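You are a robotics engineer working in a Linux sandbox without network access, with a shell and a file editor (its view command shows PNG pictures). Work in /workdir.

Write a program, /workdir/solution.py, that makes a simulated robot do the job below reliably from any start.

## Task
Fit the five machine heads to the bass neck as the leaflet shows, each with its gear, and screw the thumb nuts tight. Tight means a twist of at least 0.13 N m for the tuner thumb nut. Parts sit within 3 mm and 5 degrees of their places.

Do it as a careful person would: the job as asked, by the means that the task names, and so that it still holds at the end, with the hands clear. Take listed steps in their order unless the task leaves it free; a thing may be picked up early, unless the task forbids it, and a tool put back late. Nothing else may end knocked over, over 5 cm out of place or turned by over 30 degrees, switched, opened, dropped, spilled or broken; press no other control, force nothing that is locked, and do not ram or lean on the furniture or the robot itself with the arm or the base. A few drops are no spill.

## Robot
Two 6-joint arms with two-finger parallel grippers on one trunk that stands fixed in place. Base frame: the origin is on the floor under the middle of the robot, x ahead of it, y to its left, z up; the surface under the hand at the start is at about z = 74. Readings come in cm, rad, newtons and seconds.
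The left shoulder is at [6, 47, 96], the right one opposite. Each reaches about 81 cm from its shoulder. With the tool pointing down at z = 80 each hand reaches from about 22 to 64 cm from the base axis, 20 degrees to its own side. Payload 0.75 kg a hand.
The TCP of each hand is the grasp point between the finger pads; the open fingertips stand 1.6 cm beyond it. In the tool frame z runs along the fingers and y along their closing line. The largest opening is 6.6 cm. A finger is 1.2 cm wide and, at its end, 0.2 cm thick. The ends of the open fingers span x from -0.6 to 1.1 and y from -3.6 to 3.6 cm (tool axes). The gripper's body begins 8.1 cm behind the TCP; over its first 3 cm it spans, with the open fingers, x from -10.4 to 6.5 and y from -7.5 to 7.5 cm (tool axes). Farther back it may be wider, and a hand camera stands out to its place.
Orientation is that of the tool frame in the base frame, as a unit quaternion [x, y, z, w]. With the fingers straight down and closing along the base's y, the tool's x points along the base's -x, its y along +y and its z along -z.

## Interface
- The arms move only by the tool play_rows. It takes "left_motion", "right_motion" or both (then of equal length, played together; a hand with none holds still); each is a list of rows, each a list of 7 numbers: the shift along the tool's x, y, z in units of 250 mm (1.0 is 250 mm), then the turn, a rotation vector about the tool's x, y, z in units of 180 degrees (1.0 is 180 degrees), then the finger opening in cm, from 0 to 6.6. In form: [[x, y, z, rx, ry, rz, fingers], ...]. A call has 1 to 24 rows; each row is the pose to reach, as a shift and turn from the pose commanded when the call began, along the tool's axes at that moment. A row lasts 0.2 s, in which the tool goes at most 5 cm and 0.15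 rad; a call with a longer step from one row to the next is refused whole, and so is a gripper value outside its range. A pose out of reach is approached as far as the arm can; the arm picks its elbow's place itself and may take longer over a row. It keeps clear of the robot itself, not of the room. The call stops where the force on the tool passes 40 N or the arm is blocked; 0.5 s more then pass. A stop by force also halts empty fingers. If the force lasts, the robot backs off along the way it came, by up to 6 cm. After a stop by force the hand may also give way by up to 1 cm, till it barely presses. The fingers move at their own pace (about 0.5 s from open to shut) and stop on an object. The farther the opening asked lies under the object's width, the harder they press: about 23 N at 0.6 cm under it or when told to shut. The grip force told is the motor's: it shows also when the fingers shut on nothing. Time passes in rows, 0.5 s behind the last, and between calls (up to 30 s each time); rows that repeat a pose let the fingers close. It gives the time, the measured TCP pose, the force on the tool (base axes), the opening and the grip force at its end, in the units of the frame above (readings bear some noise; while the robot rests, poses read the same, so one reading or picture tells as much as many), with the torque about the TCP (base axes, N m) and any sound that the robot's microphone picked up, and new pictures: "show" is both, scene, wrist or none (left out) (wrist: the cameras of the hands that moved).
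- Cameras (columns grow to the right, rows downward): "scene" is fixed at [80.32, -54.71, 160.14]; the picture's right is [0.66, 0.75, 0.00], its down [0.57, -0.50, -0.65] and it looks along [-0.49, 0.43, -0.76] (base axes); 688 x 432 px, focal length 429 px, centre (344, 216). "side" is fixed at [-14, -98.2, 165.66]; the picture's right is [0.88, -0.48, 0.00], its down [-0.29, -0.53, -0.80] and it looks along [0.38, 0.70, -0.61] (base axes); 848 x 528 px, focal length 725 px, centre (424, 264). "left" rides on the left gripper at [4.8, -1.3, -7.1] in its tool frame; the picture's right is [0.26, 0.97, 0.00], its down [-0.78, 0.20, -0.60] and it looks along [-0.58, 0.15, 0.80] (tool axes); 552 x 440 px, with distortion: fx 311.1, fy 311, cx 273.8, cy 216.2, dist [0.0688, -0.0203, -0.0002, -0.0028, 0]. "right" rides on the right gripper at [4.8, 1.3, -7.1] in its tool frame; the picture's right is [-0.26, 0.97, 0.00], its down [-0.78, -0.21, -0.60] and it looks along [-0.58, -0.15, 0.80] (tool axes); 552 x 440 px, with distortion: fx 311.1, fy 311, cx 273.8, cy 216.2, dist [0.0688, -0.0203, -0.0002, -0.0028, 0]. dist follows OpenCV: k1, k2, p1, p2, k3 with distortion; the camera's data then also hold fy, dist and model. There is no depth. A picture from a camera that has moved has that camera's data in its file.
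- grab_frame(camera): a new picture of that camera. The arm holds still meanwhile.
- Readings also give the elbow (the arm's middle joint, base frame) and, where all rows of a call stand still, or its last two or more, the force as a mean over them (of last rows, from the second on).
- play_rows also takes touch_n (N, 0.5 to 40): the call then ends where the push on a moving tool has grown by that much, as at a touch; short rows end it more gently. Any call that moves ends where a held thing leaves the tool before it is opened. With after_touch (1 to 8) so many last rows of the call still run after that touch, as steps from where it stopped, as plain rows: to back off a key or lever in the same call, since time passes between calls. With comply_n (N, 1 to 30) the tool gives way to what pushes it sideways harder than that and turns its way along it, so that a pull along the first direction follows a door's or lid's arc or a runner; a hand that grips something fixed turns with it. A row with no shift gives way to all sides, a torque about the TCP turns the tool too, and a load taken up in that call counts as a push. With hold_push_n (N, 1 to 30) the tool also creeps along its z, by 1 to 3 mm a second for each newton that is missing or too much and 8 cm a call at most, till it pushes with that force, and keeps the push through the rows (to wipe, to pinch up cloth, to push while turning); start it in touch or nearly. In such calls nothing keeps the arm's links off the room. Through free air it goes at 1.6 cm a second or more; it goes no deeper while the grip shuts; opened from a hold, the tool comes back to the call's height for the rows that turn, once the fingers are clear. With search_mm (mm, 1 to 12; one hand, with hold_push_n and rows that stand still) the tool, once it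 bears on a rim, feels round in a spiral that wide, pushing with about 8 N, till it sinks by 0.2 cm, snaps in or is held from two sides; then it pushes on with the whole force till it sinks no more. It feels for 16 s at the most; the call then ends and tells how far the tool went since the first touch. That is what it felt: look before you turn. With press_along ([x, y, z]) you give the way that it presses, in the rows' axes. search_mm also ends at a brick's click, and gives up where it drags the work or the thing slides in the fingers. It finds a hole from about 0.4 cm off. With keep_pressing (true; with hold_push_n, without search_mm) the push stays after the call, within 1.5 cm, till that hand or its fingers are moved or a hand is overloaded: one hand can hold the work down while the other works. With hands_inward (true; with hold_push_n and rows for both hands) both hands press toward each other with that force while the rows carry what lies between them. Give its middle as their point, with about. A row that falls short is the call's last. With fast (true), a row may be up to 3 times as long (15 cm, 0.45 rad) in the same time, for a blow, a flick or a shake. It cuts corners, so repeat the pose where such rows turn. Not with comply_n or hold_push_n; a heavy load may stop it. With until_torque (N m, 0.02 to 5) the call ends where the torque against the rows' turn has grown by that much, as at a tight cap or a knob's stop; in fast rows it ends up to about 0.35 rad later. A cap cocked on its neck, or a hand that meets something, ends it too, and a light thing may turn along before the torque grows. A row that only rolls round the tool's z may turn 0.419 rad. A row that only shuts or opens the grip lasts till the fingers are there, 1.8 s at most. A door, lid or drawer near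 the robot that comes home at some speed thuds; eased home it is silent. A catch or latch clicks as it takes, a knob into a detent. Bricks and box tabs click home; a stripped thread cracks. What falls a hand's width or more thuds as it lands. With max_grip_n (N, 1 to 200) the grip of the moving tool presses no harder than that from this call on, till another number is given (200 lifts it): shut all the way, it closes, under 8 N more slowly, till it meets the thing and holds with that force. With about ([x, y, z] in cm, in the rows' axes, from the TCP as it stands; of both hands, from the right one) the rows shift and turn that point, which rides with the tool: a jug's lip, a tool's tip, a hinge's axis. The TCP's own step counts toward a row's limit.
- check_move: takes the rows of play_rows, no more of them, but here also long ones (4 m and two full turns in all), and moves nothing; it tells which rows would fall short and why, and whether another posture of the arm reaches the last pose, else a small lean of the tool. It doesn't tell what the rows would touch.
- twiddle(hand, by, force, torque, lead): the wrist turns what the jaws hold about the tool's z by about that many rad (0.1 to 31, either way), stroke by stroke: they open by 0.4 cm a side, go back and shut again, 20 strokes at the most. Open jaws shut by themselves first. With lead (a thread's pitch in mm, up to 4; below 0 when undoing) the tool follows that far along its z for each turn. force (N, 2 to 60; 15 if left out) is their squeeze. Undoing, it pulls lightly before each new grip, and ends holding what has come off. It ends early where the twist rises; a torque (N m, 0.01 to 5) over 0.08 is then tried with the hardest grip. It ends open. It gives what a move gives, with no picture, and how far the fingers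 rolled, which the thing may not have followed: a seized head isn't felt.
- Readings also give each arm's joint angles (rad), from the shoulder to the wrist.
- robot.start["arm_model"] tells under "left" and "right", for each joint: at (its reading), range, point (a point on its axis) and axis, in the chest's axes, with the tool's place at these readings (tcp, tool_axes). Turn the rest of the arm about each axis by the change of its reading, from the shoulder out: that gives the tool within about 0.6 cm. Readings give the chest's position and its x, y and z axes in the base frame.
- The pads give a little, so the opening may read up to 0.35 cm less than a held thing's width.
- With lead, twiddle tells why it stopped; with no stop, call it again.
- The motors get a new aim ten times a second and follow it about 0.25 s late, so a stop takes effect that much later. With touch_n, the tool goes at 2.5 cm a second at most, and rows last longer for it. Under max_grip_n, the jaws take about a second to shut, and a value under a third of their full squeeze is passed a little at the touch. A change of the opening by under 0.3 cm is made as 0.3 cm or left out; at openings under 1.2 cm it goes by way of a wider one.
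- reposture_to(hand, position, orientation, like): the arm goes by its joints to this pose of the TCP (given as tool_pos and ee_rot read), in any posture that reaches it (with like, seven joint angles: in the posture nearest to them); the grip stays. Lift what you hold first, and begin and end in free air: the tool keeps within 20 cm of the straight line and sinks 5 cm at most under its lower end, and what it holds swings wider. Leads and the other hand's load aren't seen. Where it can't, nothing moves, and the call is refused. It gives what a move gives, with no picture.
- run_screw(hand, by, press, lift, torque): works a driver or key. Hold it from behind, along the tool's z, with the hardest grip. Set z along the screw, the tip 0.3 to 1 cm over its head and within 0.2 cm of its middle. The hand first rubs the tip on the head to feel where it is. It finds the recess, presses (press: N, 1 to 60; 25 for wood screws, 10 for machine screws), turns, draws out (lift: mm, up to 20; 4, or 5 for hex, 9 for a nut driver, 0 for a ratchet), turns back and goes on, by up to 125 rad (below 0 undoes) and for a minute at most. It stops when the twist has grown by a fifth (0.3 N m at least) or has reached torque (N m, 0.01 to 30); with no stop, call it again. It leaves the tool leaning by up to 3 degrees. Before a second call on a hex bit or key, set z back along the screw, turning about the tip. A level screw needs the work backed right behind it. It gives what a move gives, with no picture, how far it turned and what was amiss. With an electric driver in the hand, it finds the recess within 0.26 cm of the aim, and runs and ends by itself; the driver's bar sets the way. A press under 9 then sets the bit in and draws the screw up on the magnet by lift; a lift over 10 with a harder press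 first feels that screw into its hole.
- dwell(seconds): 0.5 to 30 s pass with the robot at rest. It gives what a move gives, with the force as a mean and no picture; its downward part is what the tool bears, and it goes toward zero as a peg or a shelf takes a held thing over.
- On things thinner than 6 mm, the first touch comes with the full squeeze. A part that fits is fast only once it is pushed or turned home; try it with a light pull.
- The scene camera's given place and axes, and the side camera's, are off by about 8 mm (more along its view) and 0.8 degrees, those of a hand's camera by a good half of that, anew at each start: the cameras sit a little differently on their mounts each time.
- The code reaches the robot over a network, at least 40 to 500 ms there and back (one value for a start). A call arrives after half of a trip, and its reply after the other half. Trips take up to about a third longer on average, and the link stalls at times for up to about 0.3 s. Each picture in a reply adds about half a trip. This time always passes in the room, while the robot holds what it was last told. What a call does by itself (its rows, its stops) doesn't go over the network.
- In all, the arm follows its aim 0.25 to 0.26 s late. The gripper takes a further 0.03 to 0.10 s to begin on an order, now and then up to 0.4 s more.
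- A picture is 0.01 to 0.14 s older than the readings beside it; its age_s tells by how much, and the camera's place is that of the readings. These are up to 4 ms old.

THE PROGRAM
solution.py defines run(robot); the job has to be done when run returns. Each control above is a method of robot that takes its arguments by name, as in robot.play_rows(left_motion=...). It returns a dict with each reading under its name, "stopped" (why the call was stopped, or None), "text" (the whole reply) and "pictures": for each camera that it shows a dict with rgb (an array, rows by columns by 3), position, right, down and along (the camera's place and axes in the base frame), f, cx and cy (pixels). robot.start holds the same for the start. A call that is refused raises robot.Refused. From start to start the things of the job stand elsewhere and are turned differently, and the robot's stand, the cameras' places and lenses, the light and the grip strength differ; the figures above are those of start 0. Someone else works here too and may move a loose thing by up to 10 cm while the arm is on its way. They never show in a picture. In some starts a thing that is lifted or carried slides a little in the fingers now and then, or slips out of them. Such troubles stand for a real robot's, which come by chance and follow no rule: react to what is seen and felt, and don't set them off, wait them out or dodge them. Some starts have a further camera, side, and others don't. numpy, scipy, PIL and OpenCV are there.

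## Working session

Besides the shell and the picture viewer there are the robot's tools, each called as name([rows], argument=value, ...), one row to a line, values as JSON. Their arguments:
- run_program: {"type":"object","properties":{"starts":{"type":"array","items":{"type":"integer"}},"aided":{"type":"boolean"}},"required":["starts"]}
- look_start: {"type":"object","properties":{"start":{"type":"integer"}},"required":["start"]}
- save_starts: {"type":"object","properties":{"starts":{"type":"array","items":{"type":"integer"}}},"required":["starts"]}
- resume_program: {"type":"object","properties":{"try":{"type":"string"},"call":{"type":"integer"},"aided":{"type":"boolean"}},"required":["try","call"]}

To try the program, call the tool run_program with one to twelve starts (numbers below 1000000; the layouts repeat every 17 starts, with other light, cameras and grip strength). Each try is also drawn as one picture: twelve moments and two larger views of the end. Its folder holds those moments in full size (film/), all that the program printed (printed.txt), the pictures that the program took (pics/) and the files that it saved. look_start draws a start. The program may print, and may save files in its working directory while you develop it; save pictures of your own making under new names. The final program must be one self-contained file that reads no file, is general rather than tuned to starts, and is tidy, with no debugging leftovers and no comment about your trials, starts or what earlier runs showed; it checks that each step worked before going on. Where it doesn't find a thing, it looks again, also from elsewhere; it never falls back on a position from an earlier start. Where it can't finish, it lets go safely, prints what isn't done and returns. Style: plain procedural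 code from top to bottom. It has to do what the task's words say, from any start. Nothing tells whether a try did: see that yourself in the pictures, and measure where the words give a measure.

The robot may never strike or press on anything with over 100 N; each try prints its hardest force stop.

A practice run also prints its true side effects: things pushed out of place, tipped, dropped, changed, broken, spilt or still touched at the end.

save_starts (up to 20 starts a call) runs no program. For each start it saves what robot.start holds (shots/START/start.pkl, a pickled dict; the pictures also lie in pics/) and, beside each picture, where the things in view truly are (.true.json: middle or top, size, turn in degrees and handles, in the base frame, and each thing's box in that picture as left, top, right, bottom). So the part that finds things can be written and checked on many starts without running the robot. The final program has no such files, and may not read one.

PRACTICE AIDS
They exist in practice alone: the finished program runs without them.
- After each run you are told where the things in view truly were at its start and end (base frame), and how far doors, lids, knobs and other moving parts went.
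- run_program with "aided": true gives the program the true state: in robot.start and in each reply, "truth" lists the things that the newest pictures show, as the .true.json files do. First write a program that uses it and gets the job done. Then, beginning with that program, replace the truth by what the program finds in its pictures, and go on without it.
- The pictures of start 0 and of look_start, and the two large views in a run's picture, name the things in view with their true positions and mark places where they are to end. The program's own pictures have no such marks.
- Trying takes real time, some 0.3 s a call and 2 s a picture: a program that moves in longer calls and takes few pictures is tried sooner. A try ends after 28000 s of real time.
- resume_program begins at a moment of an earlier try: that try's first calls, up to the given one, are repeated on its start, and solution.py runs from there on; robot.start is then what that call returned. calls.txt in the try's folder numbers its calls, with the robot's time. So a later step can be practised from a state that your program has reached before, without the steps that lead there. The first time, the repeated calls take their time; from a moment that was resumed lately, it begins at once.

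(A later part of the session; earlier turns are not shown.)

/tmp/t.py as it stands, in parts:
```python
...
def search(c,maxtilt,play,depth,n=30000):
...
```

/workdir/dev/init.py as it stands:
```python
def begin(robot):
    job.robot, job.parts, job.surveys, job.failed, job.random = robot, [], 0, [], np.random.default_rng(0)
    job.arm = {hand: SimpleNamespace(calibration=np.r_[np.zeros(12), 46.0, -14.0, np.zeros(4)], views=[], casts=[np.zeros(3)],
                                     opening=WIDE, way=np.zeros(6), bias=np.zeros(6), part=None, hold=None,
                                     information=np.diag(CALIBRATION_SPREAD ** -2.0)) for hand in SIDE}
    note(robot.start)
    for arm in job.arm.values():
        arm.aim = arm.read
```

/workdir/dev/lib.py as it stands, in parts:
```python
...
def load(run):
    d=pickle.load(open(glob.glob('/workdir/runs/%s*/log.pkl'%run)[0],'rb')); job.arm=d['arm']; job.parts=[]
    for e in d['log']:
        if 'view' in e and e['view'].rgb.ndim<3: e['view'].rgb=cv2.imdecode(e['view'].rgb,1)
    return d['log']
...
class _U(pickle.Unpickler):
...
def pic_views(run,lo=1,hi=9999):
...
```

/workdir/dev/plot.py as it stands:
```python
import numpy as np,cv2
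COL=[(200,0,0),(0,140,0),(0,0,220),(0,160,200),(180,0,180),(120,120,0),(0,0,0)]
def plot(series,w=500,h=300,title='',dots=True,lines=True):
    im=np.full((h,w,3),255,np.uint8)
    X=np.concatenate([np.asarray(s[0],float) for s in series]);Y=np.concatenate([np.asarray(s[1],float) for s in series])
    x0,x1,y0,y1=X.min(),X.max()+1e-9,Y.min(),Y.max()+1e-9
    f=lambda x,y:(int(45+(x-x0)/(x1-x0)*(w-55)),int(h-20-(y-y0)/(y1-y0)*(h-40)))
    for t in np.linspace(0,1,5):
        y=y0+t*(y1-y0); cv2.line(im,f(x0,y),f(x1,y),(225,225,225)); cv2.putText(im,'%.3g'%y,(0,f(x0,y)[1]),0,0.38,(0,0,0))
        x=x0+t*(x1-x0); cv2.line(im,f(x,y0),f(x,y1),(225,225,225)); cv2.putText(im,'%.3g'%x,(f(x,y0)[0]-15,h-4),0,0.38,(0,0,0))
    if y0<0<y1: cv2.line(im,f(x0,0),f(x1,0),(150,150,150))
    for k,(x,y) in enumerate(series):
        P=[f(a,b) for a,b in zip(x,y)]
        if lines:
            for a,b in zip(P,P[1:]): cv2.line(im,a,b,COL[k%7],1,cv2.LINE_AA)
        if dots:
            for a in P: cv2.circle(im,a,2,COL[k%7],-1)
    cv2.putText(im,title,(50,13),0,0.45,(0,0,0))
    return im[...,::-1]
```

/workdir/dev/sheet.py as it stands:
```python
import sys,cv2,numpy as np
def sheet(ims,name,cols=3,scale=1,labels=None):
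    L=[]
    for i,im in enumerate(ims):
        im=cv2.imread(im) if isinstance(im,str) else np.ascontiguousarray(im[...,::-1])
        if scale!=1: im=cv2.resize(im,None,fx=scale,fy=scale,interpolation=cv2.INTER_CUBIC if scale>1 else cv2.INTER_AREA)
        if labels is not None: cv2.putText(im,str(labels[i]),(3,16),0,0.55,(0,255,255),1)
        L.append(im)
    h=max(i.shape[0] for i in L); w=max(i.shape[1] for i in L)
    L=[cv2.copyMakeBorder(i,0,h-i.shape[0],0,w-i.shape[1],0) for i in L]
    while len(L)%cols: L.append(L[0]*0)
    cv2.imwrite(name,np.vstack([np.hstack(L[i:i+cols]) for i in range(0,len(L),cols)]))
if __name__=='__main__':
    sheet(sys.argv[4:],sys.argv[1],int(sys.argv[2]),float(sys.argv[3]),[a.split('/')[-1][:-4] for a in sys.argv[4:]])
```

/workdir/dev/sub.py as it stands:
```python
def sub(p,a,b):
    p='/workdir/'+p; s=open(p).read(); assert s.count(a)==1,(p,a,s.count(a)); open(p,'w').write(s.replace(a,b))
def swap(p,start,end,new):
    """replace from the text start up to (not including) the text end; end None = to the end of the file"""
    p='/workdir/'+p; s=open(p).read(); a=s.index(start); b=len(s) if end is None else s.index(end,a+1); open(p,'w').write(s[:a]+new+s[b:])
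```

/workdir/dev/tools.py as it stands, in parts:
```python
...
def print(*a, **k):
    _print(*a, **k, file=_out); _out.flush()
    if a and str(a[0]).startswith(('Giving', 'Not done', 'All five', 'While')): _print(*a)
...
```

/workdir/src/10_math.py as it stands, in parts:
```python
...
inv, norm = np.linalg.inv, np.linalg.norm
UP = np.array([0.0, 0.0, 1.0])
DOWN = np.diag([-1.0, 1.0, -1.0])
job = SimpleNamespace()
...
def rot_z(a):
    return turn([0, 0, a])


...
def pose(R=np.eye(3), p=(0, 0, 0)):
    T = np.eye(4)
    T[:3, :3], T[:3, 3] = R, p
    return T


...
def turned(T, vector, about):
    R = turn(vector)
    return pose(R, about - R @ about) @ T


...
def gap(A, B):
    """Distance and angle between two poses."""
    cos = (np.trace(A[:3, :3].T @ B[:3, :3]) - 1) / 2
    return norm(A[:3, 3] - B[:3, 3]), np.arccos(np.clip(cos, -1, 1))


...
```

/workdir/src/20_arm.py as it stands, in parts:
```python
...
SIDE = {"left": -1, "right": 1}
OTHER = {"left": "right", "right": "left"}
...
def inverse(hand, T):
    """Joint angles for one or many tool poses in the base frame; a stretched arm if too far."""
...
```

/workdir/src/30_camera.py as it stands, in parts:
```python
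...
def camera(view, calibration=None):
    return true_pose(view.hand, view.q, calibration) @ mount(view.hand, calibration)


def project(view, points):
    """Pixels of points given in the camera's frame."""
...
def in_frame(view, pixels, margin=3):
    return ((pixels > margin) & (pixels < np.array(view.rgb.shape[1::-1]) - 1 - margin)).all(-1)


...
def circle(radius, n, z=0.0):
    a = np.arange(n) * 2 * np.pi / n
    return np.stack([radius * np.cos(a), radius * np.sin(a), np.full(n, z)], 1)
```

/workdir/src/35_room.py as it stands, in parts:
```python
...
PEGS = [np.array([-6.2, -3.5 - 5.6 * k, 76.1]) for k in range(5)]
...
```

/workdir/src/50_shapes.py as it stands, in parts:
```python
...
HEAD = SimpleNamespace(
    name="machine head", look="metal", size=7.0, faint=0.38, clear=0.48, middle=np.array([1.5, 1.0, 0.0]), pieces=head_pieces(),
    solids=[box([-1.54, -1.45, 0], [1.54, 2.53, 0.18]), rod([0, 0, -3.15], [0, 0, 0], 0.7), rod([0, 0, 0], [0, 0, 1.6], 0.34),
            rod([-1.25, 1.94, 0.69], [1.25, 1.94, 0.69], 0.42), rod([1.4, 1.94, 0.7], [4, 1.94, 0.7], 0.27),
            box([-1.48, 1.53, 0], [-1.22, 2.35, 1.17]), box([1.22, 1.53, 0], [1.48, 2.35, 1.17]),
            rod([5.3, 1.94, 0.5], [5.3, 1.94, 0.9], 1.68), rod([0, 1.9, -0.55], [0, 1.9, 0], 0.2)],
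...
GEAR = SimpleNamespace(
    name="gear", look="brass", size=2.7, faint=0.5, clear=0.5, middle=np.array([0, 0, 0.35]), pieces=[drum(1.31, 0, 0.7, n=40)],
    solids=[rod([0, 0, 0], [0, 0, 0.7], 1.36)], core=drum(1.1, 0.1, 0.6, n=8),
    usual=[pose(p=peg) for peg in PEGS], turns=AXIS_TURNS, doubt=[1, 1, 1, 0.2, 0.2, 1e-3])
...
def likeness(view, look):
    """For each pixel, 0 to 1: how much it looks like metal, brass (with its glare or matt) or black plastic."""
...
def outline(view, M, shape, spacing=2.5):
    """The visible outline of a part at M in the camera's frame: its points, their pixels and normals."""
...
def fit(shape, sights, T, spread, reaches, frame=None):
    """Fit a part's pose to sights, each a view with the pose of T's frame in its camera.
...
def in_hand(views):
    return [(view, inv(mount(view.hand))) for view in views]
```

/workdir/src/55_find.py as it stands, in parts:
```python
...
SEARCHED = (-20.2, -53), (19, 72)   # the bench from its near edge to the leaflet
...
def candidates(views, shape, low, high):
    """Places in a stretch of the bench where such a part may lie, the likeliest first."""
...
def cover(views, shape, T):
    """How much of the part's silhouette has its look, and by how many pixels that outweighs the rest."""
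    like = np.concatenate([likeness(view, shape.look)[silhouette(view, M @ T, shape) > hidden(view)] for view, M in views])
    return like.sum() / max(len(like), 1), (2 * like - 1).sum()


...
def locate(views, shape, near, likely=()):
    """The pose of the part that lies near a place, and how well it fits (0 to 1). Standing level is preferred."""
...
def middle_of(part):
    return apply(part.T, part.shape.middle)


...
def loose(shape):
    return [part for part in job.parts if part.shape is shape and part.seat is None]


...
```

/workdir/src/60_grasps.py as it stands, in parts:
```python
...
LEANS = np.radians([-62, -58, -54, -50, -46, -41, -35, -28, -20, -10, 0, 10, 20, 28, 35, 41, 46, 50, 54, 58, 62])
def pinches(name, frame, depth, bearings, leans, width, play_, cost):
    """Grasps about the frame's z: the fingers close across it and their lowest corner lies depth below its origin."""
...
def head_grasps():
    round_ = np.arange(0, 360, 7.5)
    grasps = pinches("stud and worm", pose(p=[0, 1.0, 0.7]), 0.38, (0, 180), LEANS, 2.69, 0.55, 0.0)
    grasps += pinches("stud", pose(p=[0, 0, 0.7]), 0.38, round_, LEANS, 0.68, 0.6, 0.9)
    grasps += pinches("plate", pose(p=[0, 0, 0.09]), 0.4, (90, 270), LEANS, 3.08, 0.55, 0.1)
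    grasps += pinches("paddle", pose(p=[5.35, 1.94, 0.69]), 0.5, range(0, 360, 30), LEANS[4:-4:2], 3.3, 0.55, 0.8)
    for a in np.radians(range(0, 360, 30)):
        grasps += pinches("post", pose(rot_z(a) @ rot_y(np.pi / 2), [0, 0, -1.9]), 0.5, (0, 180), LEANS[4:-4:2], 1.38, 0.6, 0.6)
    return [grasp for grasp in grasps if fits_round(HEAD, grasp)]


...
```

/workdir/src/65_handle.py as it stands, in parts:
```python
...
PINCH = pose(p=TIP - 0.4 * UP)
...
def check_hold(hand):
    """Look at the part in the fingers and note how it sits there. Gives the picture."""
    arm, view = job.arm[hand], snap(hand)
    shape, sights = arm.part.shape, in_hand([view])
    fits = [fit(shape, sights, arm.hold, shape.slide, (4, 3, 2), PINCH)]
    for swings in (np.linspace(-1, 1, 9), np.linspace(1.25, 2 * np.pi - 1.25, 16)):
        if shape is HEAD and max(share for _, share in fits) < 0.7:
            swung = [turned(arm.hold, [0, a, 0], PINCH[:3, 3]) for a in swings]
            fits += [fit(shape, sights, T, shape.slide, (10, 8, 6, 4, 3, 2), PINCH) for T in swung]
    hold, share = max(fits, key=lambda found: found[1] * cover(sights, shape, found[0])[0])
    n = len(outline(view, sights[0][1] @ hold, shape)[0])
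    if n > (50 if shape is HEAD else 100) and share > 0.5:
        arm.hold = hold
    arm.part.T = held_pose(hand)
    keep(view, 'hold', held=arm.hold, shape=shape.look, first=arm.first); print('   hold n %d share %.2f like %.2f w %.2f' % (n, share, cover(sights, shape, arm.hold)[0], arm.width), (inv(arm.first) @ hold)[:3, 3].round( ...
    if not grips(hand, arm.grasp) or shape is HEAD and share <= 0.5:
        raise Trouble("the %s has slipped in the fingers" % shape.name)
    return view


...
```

View /workdir/v/a.png

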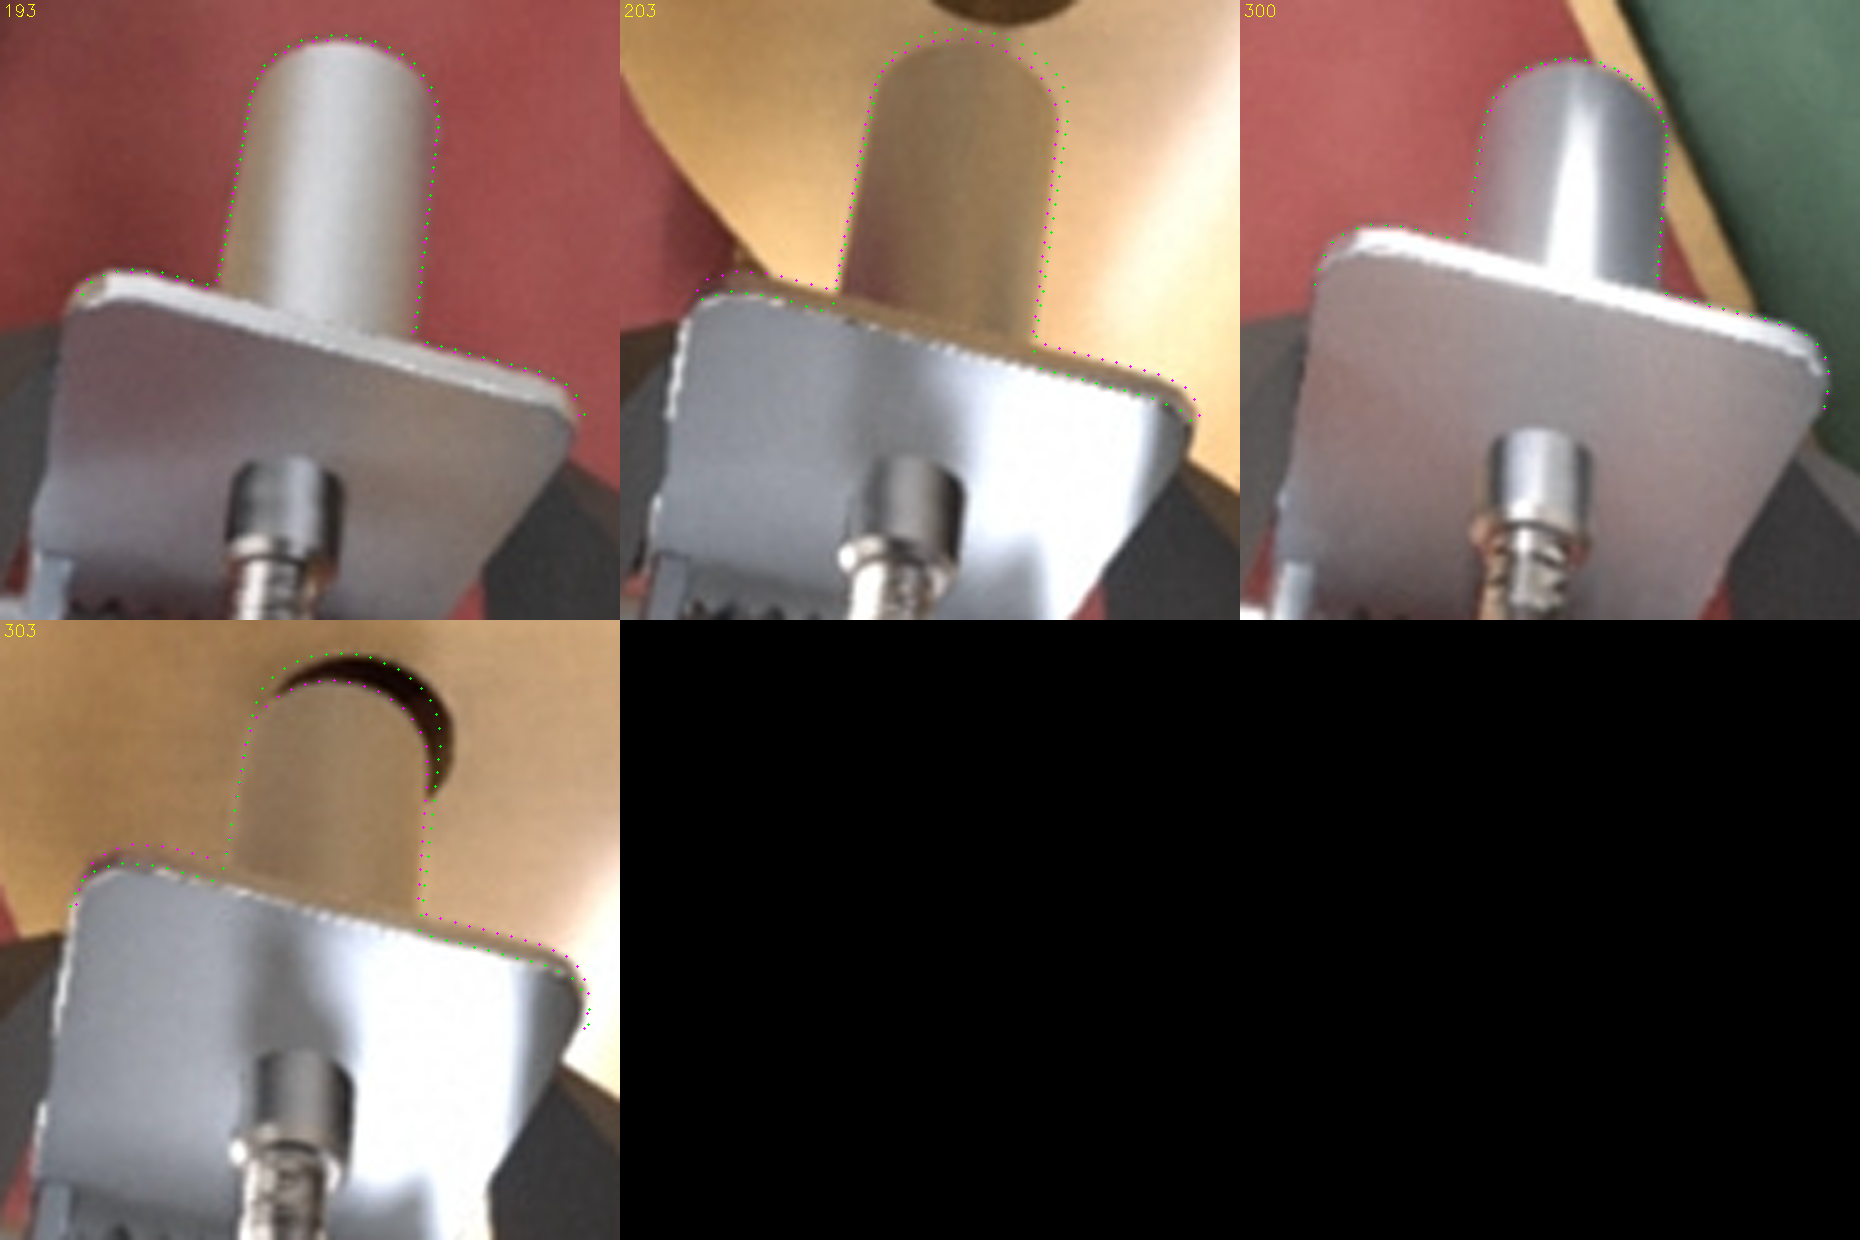

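```bash
cd /workdir && cat > dev/t_ins.py <<'EOF'
import re,sys,glob
for f in sorted(sum([glob.glob('/workdir/runs/%s*/out.txt'%r) for r in sys.argv[1:]],[])):
    cur=None
    for l in open(f):
        if l.startswith('PLAN'):
            m=re.match(r'PLAN (\d+) t\d+ machine head (\d) (\w+) ([a-z ]+) (\S+) ',l); cur=[m.groups(),[],[]] if m else None
        if not cur: continue
        m=re.match(r'\s+hold n (\d+) share (\S+) like (\S+) w \S+ \[(.*)\] \[(.*)\]',l)
        if m: cur[1].append((m[2],' '.join('%.0f'%float(v) for v in m[5].split())))
        m=re.search(r'lower (2\.\d+|3\.[01]\d) got \[(.*?)\]',l)
        if m: cur[2].append(m[2].split()[2])
        if l.startswith(('IN','Trying')) and len(cur[1])>1:
            print(f.split('/')[-2][:11].replace('_start','.'),*cur[0],'|',' '.join('%s(%s)'%h for h in cur[1][:2]+cur[1][-1:]),'| z',*cur[2][:1],'|',l.strip().replace('machine head','').replace('Trying again: the','')[:40]); cur=None
EOF
python3 dev/t_ins.py 043 044
```

```text
043.11 100 0 right plate 41.0 | 0.89(1 -1 0) 0.90(0 -0 0) 0.90(0 -0 0) | z 3.27 | IN  after 1 [ 0.01 -0.06  2.51]
043.11 178 1 right plate 28.0 | 0.97(-1 -1 -0) 0.98(-2 -2 -0) 0.98(-2 -2 -0) | z 3.12 | IN  after 0 [ 0.05 -0.1   2.62]
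043.11 215 2 left stud 41.0 | 0.92(-3 -0 1) 0.86(-4 -1 1) 0.86(-8 -3 4) | z 3.45 | IN  after 2 [0.   0.01 2.73]
043.11 269 3 left stud 28.0 | 0.94(-0 -1 2) 0.90(-2 -0 5) 0.91(-3 -0 5) | z 2.7 | IN  after 0 [-0.09  0.06  2.7 ]
043.11 302 4 left plate 35.0 | 0.92(1 0 0) 0.83(0 1 0) 0.83(0 1 0) | z 3.23 | IN  after 1 [0.   0.01 2.68]
043.3 82 0 right plate 41.0 | 0.89(-0 -0 -0) 0.85(-1 -0 -0) 0.85(-1 -0 -0) | z 2.98 | IN  after 0 [ 0.01 -0.01  2.62]
043.3 172 1 right plate 35.0 | 0.92(1 -0 0) 0.95(-1 -0 0) 0.94(-0 -0 0) | z 3.03 | IN  after 0 [0.04 0.02 2.65]
043.3 234 2 right plate 0.0 | 0.81(-0 1 -1) 0.94(0 1 -1) 0.94(0 1 -1) | z 3.31 | IN  after 2 [-0.06 -0.06  2.52]
043.3 286 3 left plate 46.0 | 0.72(0 -0 -0) 0.81(-0 -0 -0) 0.81(-2 -0 -0) | z 3.18 | IN  after 1 [-0.04  0.07  2.58]
043.3 327 4 left plate 35.0 | 0.85(0 -0 0) 0.89(-0 0 0) 0.89(-0 0 0) | z 2.75 | IN  after 0 [0.   0.02 2.75]
043.3 376 4 right stud and worm 28.0 | 1.00(-0 -0 0) 1.00(-0 -0 0) 1.00(0 -1 0) | z 3.19 | IN  after 1 [ 0.   -0.    2.26]
043.4 102 0 left stud 50.0 | 0.93(-1 -1 -1) 0.90(-1 2 2) 0.87(-0 4 3) | z 3.59 | IN  after 1 [-0.08  0.28  2.64]
043.4 192 1 right stud 41.0 | 0.92(4 0 1) 0.81(1 -0 1) 0.83(1 0 1) | z 3.09 | IN  after 0 [ 0.02 -0.07  2.65]
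043.4 228 2 left plate -28.0 | 0.84(0 -0 0) 0.60(-5 0 -0) 0.55(-16 -1 1) | z 3.38 | IN  after 9 [-0.12  0.09  2.42]
043.4 345 2 left stud and worm 28.0 | 0.99(0 -0 0) 0.99(0 -0 0) 0.99(0 -0 0) | z 2.78 | IN  after 0 [-0.01  0.03  2.72]
043.4 380 3 left plate 28.0 | 0.93(0 -0 -1) 0.95(-1 -0 -1) 0.95(-1 -0 -1) | z 2.75 | IN  after 0 [-0.04  0.13  2.75]
043.4 419 4 left stud and worm 0.0 | 0.98(-1 1 0) 0.97(-0 1 0) 0.96(0 0 0) | z 3.26 | IN  after 4 [-0.18  0.02  2.71]
044.0 79 0 right plate 28.0 | 0.98(0 -1 -0) 0.96(-1 -1 -0) 0.95(-1 -2 -0) | z 3.18 | IN  after 1 [ 0.02 -0.13  2.76]
044.0 150 1 right plate 20.0 | 0.94(0 -1 -0) 0.94(-2 -2 -0) 0.96(-2 -2 -0) | z 3.13 | IN  after 0 [ 0.07 -0.07  2.47]
044.0 188 2 left plate 41.0 | 0.85(-1 -1 0) 0.86(-2 -1 0) 0.85(-5 -1 0) | z 3.22 | IN  after 2 [-0.13  0.12  2.45]
044.0 238 3 left plate -20.0 | 0.64(0 -0 -1) 0.57(-5 0 -0) 0.61(27 5 0) | z 3.29 |   sits too crooked in the fingers
044.0 270 3 left plate -41.0 | 0.93(-0 -0 -0) 0.52(-3 -0 -1) 0.54(-3 -0 -1) | z 3.24 | IN  after 1 [-0.06  0.09  2.45]
044.0 312 4 left plate -10.0 | 0.84(0 -0 -0) 0.61(40 -4 -1) 0.61(40 -4 -1) | z |   sits too crooked in the fingers
044.0 339 4 left plate -35.0 | 0.92(0 -0 -0) 0.56(-2 -0 -2) 0.59(-3 -0 -2) | z 3.24 | IN  after 1 [-0.    0.08  2.53]
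044.13 79 0 left stud and worm 0.0 | 1.00(1 -1 0) 0.98(1 0 0) 0.99(1 -0 0) | z 3.19 | IN  after 0 [ 0.06 -0.04  2.71]
044.13 141 1 left plate 0.0 | 0.73(1 -2 1) 0.93(-1 -2 1) 0.90(-1 -2 1) | z 3.04 | IN  after 3 [0.01 0.09 2.49]
044.13 195 2 left plate 10.0 | 1.00(-1 -1 -0) 0.97(-0 -1 -0) 0.97(0 -1 -0) | z 3.21 | IN  after 1 [-0.04  0.02  2.73]
044.13 237 3 left plate -35.0 | 0.77(-0 -0 0) 0.62(-3 1 1) 0.55(-3 1 1) | z 3.14 | IN  after 3 [-0.03  0.13  2.72]
044.13 302 4 left plate -20.0 | 0.72(-0 0 1) 0.60(59 -2 -0) 0.42(9 0 -2) | z |   has slipped in the fingers
044.13 330 4 left plate -28.0 | 0.91(-1 -0 2) 0.60(30 7 4) 0.81(-1 0 1) | z 3.05 | IN  after 2 [-0.02 -0.1   2.69]
044.16 99 0 left stud and worm -10.0 | 0.86(1 -0 0) 0.76(0 -1 0) 0.76(0 -1 0) | z 3.08 | IN  after 0 [ 0.05 -0.04  2.7 ]
044.16 157 1 right plate 35.0 | 0.88(3 -1 0) 0.86(2 -1 0) 0.85(2 -1 0) | z 3.22 | IN  after 0 [ 0.01 -0.09  2.69]
044.16 224 2 left plate 20.0 | 0.98(0 -1 0) 0.99(-2 -1 0) 1.00(-2 -1 0) | z 3.25 | IN  after 1 [-0.02  0.05  2.75]
044.16 267 3 left plate 20.0 | 0.90(-1 -0 0) 0.95(-2 -0 0) 0.98(-2 -0 0) | z 3.24 | IN  after 1 [-0.11  0.11  2.67]
044.16 310 4 left plate -35.0 | 0.84(-0 -0 -0) 0.55(81 5 2) 0.55(81 5 2) | z |   sits too crooked in the fingers
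044.16 334 4 left plate -10.0 | 0.79(-0 -0 -0) 0.72(30 -1 1) 0.54(40 -13 -1) | z 3.28 | IN  after 6 [-0.12  0.27  2.52]
044.16 432 4 left stud and worm -10.0 | 0.82(6 5 -1) 0.78(5 5 -1) 0.80(5 5 -1) | z 2.72 | IN  after 0 [-0.1   0.06  2.72]
044.5 99 0 right plate 28.0 | 0.95(-1 -1 0) 0.98(-2 -2 0) 0.98(-2 -2 0) | z 2.91 | IN  after 0 [ 0.14 -0.05  2.61]
044.5 139 1 left stud and worm 20.0 | 0.90(-1 -1 0) 1.00(-1 -1 0) 1.00(-1 -1 0) | z 3.07 | IN  after 1 [-0.01  0.02  2.7 ]
044.5 183 2 left plate -28.0 | 0.86(-0 -0 -1) 0.64(-5 0 -0) 0.62(-6 0 0) | z 3.3 |   doesn't go in
044.5 289 2 left plate -20.0 | 0.82(-0 -0 0) 0.62(-5 0 0) 0.64(-6 0 0) | z 3.34 | IN  after 10 [0.03 0.38 2.77]
044.5 391 3 left stud and worm -20.0 | 0.80(1 0 1) 0.73(-0 0 1) 0.81(0 -0 0) | z 3.12 | IN  after 1 [-0.03 -0.02  2.77]
044.5 439 4 left plate -10.0 | 0.81(-0 -0 0) 0.72(18 8 2) 0.72(18 8 2) | z |   sits too crooked in the fingers
044.5 464 4 left plate -35.0 | 0.92(-0 -1 -0) 0.64(-2 -0 0) 0.63(-8 -1 -0) | z 3.27 | IN  after 11 [-0.08  0.33  2.43]
```

```bash
cd /workdir && python3 - <<'EOF'
exec(open('/workdir/dev/sub.py').read())
sub('src/60_grasps.py','''    grasps += pinches("plate", pose(p=[0, 0, 0.09]), 0.4, (90, 270), LEANS, 3.08, 0.55, 0.1)
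''','''    for leans, cost in (LEANS[LEANS >= 0], 0.1), (LEANS[LEANS < 0], 0.9):
        grasps += pinches("plate", pose(p=[0, 0, 0.09]), 0.4, (90, 270), leans, 3.08, 0.55, cost)
''')
sub('src/65_handle.py','''    """Look at the part in the fingers and note how it sits there. Gives the picture."""
''','''    """Look at the part in the fingers and note how it sits there. Gives the picture.

    A machine head mirrors the wood, so only a very clear fit counts as long as it seems to sit as before.
    """
''')
sub('src/65_handle.py','''    for swings in (np.linspace(-1, 1, 9), np.linspace(1.25, 2 * np.pi - 1.25, 16)):
        if shape is HEAD and max(share for _, share in fits) < 0.7:''','''    steady = fits[0][1] > 0.47 and gap(fits[0][0], arm.hold)[1] < 0.17
    for swings in (np.linspace(-1, 1, 9), np.linspace(1.25, 2 * np.pi - 1.25, 16)):
        if shape is HEAD and max(share for _, share in fits) < 0.7:''')
sub('src/65_handle.py','''    if n > (50 if shape is HEAD else 100) and share > 0.5:''','''    if n > (50 if shape is HEAD else 100) and share > (0.77 if shape is HEAD and steady else 0.5):''')
sub('src/65_handle.py','''shape is HEAD and share <= 0.5:''','''shape is HEAD and share <= 0.5 and not steady:''')
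EOF
cat > dev/t_rehold.py <<'EOF'
# replay the hold checks of the heads with the present rule
exec(open('/workdir/dev/lib.py').read())
for run in sys.argv[1:]:
    L=load(run); first=None
    for e in L:
        if e['tag']!='hold' or e['shape']!='metal': continue
        if first is None or not np.allclose(first,e['first']): first=hold0=e['first']; print('\n',run,e['n'],end=': ')
        v=e['view']; sights=in_hand([v]); shape=HEAD
        fits=[fit(shape,sights,hold0,shape.slide,(4,3,2),PINCH)]
        steady=fits[0][1]>0.47 and gap(fits[0][0],hold0)[1]<0.17
        for swings in (np.linspace(-1,1,9),np.linspace(1.25,2*np.pi-1.25,16)):
            if max(s for _,s in fits)<0.7: fits+=[fit(shape,sights,turned(hold0,[0,a,0],PINCH[:3,3]),shape.slide,(10,8,6,4,3,2),PINCH) for a in swings]
        hold,share=max(fits,key=lambda f:f[1]*cover(sights,shape,f[0])[0])
        if share>(0.77 if steady else 0.5): hold0=hold
        if fits[0][1]<0.8: print('%.2f/%.2f%s(%.0f)'%(fits[0][1],share,'' if steady else '!',np.degrees(gap(first,hold0)[1])),end=' ')
        else: print('.',end='')
EOF
(python3 dev/t_rehold.py 044_start0 044_start13 043_start4 > /tmp/a.txt &  python3 dev/t_rehold.py 044_start16 044_start5 > /tmp/b.txt; wait); cat /tmp/a.txt /tmp/b.txt | grep "/" | cut -c1-220; cat dev/t_survey.py
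```

```text
 044_start0 248: 0.64/0.64(0) 0.55/0.60(0) 0.61/0.61(0) 0.54/0.59(0) 
 044_start0 284: .0.54/0.54(1) 0.55/0.55(1) 0.53/0.53(1) 
 044_start0 323: .0.55/0.66(1) 
 044_start0 351: .0.56/0.55(1) 0.58/0.61(1) 0.62/0.62(1) 
 044_start13 151: 0.74/0.74(0) .....
 044_start13 247: 0.75/0.75(0) 0.63/0.63(0) 0.59/0.59(0) 0.59/0.59(0) 0.60/0.60(0) 0.56/0.57(0) 
 044_start13 312: 0.72/0.72(0) 0.52/0.61(0) 0.76/0.76(0) 
 044_start13 340: .0.53/0.60(2) 0.79/0.79(1) 0.48/0.59(1) .
 043_start4 87: 0.72/0.72(0) 
 043_start4 239: .0.60/0.60(0) 0.60/0.60(0) 0.60/0.60(0) 0.35/0.55!(12) 0.53/0.55(12) 0.54/0.54(12) 0.54/0.55(12) 0.51/0.51(12) 0.49/0.51(12) 0.52/0.55(12) 0.53/0.55(12) 
 044_start16 110: .0.75/0.75(1) 0.78/0.78(1) 
 044_start16 144: 0.76/0.76(0) .
 044_start16 320: .0.49/0.56(0) 
 044_start16 346: 0.79/0.79(0) 0.51/0.70(0) 0.59/0.61(0) 0.60/0.61(0) 0.56/0.58(0) 0.56/0.63(0) 0.43/0.54!(15) 0.57/0.57(15) 0.51/0.56(15) 
 044_start16 443: .0.79/0.79(7) .
 044_start5 86: 0.69/0.69(0) .
 044_start5 193: .0.64/0.64(1) 0.63/0.63(1) 0.62/0.63(1) 0.65/0.65(1) 0.65/0.66(1) 0.63/0.63(1) 0.64/0.64(1) 0.65/0.65(1) 0.63/0.64(1) 0.64/0.64(1) 0.63/0.63(1) 0.65/0.65(1) 0.63/0.63(1) 
 044_start5 300: .0.62/0.62(0) 0.62/0.62(0) 0.64/0.64(0) 0.63/0.63(0) 0.64/0.64(0) 0.64/0.66(0) 0.61/0.62(0) 0.63/0.64(0) 0.65/0.65(0) 0.66/0.66(0) 0.63/0.63(0) 0.64/0.64(0) 
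 044_start5 404: 0.79/0.79(1) 0.73/0.73(1) 0.76/0.76(1) .
 044_start5 449: .0.52/0.65(1) 
 044_start5 475: .0.63/0.63(1) 0.65/0.65(1) 0.61/0.64(1) 0.57/0.60(1) 0.60/0.60(1) 0.60/0.62(1) 0.58/0.62(1) 0.61/0.61(1) 0.59/0.64(1) 0.57/0.57(1) 0.53/0.56(1) 0.57/0.57(1) 0.58/0.60(1) 
exec(open('/workdir/dev/lib.py').read())
shapes=[SH[k] for k in sys.argv[1].split(',')]
for run in sys.argv[2:]:
    st=int(run.split('start')[1])
    V=survey_views(run); t,B=truth(st); job.parts=[]; t0=time.time(); s=''
    for sh in shapes:
        list_parts(V,sh,(-23,-53),(21,72))
        P=loose(sh); r=3.0 if sh is HEAD else 0.8
        for p,_,_ in t[sh.look]:
            near=[x for x in P if norm(middle_of(x)-p)<r]
            s+=' %.2f'%near[0].quality if near else ' MISS%s'%p.round(0)[:2]
        for x in P:
            if all(norm(middle_of(x)-p)>=r for p,_,_ in t[sh.look]): s+=' FALSE%s%.2f'%(middle_of(x).round(0),x.quality)
        s+=' |'
    print(st,s,'%.0fs'%(time.time()-t0),flush=True)
```

```bash
cd /workdir && head -22 runs/044_start13/out.txt | cut -c1-100; cat > dev/t_pegs.py <<'EOF'
exec(open('/workdir/dev/lib.py').read())
for run in sys.argv[1:]:
    d=_U(open('/workdir/runs/%s/cp_over.pkl'%run,'rb')).load(); vars(job).update(d['job']); n=d['n']
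    print(run,'listed',[tuple(middle_of(p).round(0)[:2]) for p in loose(GEAR)])
    V=pic_views(run,1,n)[-12:]
    for v in V:
        v.gains=np.exp(-np.median(job.arm[v.hand].casts[-15:],0)).astype(np.float32)
        s=SIDE[OTHER[v.hand]]; v.other=(inverse(OTHER[v.hand],pose(rot_z(s*0.3)@DOWN,[27,-s*42,100])),6.6)
    job.parts=[]
    C=candidates(V,GEAR,*SEARCHED)
    print('   cand rank',[next((k for k,c in enumerate(C) if norm((c-p)[:2])<1.5),None) for p in PEGS],'of',len(C))
    print('   q',[round(locate(V,GEAR,p+0.35*UP)[1],2) for p in PEGS])
EOF
python3 dev/t_pegs.py 044_start13 043_start3 043_start4 044_start0 044_start16 044_start5
```

```text
machine head [ 8.  31.2 78.5] 0.96
machine head [15.6 53.2 76. ] 0.89
machine head [ 0.6 58.1 75.8] 0.88
machine head [ 0.8 44.5 77.4] 0.83
machine head [-9.6 31.4 76.8] 0.82
machine head [ -6.2 -24.3  75.8] 0.57
gear [ -6.2 -14.8  76.5] 0.68
gear [  2.5 -40.8  79.4] 0.53
gear [-6.2 -3.5 76.5] 0.52
gear [ 7.6  8.  79.2] 0.51
thumb nut [-15.2 -26.5  75.8] 0.76
thumb nut [-15.8 -17.1  75.8] 0.75
thumb nut [-11.5   5.3  75.8] 0.73
thumb nut [12.9 -5.5 75.8] 0.72
thumb nut [10.7  1.5 75.8] 0.71
checkpoint over call 73 clock 162.4
CLEAR? [-11.5   5.3  75.8] 5.970562680368552e-08 5.970562680368552e-08
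PLAN 79 t206 machine head 0 left stud and worm 0.0 [ 6.5 30.1 78.6] tilt 3.0 [ 6.1 17.4 79.2] 0.02 q
   last look q 0.95 [0.   0.02 0.04] 0.3
   last look q 0.94 [-0.01  0.03 -0.02] 0.5
88 t232 l at part at [ 5.95 31.2  80.48] F [-5.1  1.2  2.9] M [0.1  0.12 0.07] w 3.80 g 0 miss [-0.0
89 t233 l shut at [ 5.95 31.22 80.47] F [-8.8  2.9  2.3] M [-0.02 -0.19  0.13] w 2.57 g 33 miss [-0.
044_start13 listed [(np.float64(-6.0), np.float64(-15.0)), (np.float64(2.0), np.float64(-41.0)), (np.float64(-6.0), np.float64(-3.0)), (np.float64(8.0), np.float64(8.0))]
   cand rank [1, 0, 2, 5, 3] of 44
   q [np.float32(0.56), np.float32(0.48), np.float32(0.48), np.float32(0.46), np.float32(0.5)]
043_start3 listed [(np.float64(-6.0), np.float64(-26.0)), (np.float64(-6.0), np.float64(-3.0)), (np.float64(-6.0), np.float64(-20.0)), (np.float64(-6.0), np.float64(-9.0)), (np.float64(-6.0), np.float64(-15.0))]
   cand rank [0, 2, 3, 4, 1] of 35
   q [np.float32(0.8), np.float32(0.75), np.float32(0.74), np.float32(0.78), np.float32(0.8)]
043_start4 listed [(np.float64(-6.0), np.float64(-9.0)), (np.float64(-6.0), np.float64(-20.0)), (np.float64(-6.0), np.float64(-15.0)), (np.float64(-6.0), np.float64(-4.0))]
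   cand rank [0, 1, 2, 3, 4] of 39
   q [np.float32(0.76), np.float32(0.77), np.float32(0.7), np.float32(0.71), np.float32(0.68)]
044_start0 listed [(np.float64(-6.0), np.float64(-15.0)), (np.float64(-6.0), np.float64(-9.0)), (np.float64(-6.0), np.float64(-20.0)), (np.float64(-6.0), np.float64(-26.0))]
   cand rank [0, 2, 1, 4, 3] of 37
   q [np.float32(0.82), np.float32(0.79), np.float32(0.81), np.float32(0.75), np.float32(0.74)]
044_start16 listed [(np.float64(-6.0), np.float64(-9.0)), (np.float64(-6.0), np.float64(-26.0)), (np.float64(-6.0), np.float64(-15.0)), (np.float64(-6.0), np.float64(-20.0)), (np.float64(-6.0), np.float64(-3.0))]
   cand rank [4, 2, 1, 3, 0] of 48
   q [np.float32(0.56), np.float32(0.58), np.float32(0.61), np.float32(0.66), np.float32(0.67)]
044_start5 listed [(np.float64(-6.0), np.float64(-15.0)), (np.float64(-6.0), np.float64(-20.0)), (np.float64(-6.0), np.float64(-3.0)), (np.float64(-6.0), np.float64(-26.0)), (np.float64(-6.0), np.float64(-9.0))]
   cand rank [3, 1, 0, 2, 4] of 45
   q [np.float32(0.8), np.float32(0.75), np.float32(0.81), np.float32(0.8), np.float32(0.63)]
```

```bash
cd /workdir && grep -hE "^PLAN.*(gear|nut)" runs/044_start*/out.txt | sed -E 's/.*(gear|nut) ([0-9]) (left|right).* q (.*)/\1 \4/' | awk '{a[$1]=a[$1]" "$2} END{for(k in a) print k,a[k]}'; python3 - <<'EOF'
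exec(open('/workdir/dev/lib.py').read())
d=_U(open('/workdir/runs/044_start13/cp_over.pkl','rb')).load(); vars(job).update(d['job']); n=d['n']
V=pic_views('044_start13',1,n)[-12:]; ims=[]
for v in V:
    v.gains=np.exp(-np.median(job.arm[v.hand].casts[-15:],0)).astype(np.float32)
    s=SIDE[OTHER[v.hand]]; v.other=(inverse(OTHER[v.hand],pose(rot_z(s*0.3)@DOWN,[27,-s*42,100])),6.6)
    T=pose(p=PEGS[2]); M=inv(camera(v))@T; c=project(v,M[:3,3])
    if M[2,3]>3 and in_frame(v,c,20):
        c=c.astype(int); im=cv2.copyMakeBorder(v.rgb,60,60,60,60,0); lk=cv2.copyMakeBorder((likeness(v,'brass')*255).astype(np.uint8),60,60,60,60,0)
        a=cv2.resize(im[c[1]+20:c[1]+100,c[0]+20:c[0]+100],None,fx=4,fy=4,interpolation=cv2.INTER_CUBIC); b=cv2.resize(lk[c[1]+20:c[1]+100,c[0]+20:c[0]+100],None,fx=4,fy=4)
        for p in outline(v,M,GEAR,3)[1]: cv2.circle(a,tuple(((p-c+40.5)*4-0.5).astype(int).tolist()),1,(0,255,0),-1)
        ims.append(np.vstack([a,np.dstack([b]*3)]))
sheet(ims,'v/a.png',7,labels=[str(k) for k in range(len(ims))])
EOF
```

```text
nut  0.91 0.88 0.88 0.67 0.66 0.86 0.89 0.88 0.85 0.89 0.89 0.89 0.87 0.87 0.86 0.89 0.88 0.85 0.86 0.86 0.90 0.88 0.89 0.89 0.92 0.90
gear  0.74 0.71 0.80 0.73 0.86 0.74 0.74 0.71 0.82 0.66 0.74 0.77 0.66 0.63 0.73 0.87 0.75 0.70 0.76 0.84
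```

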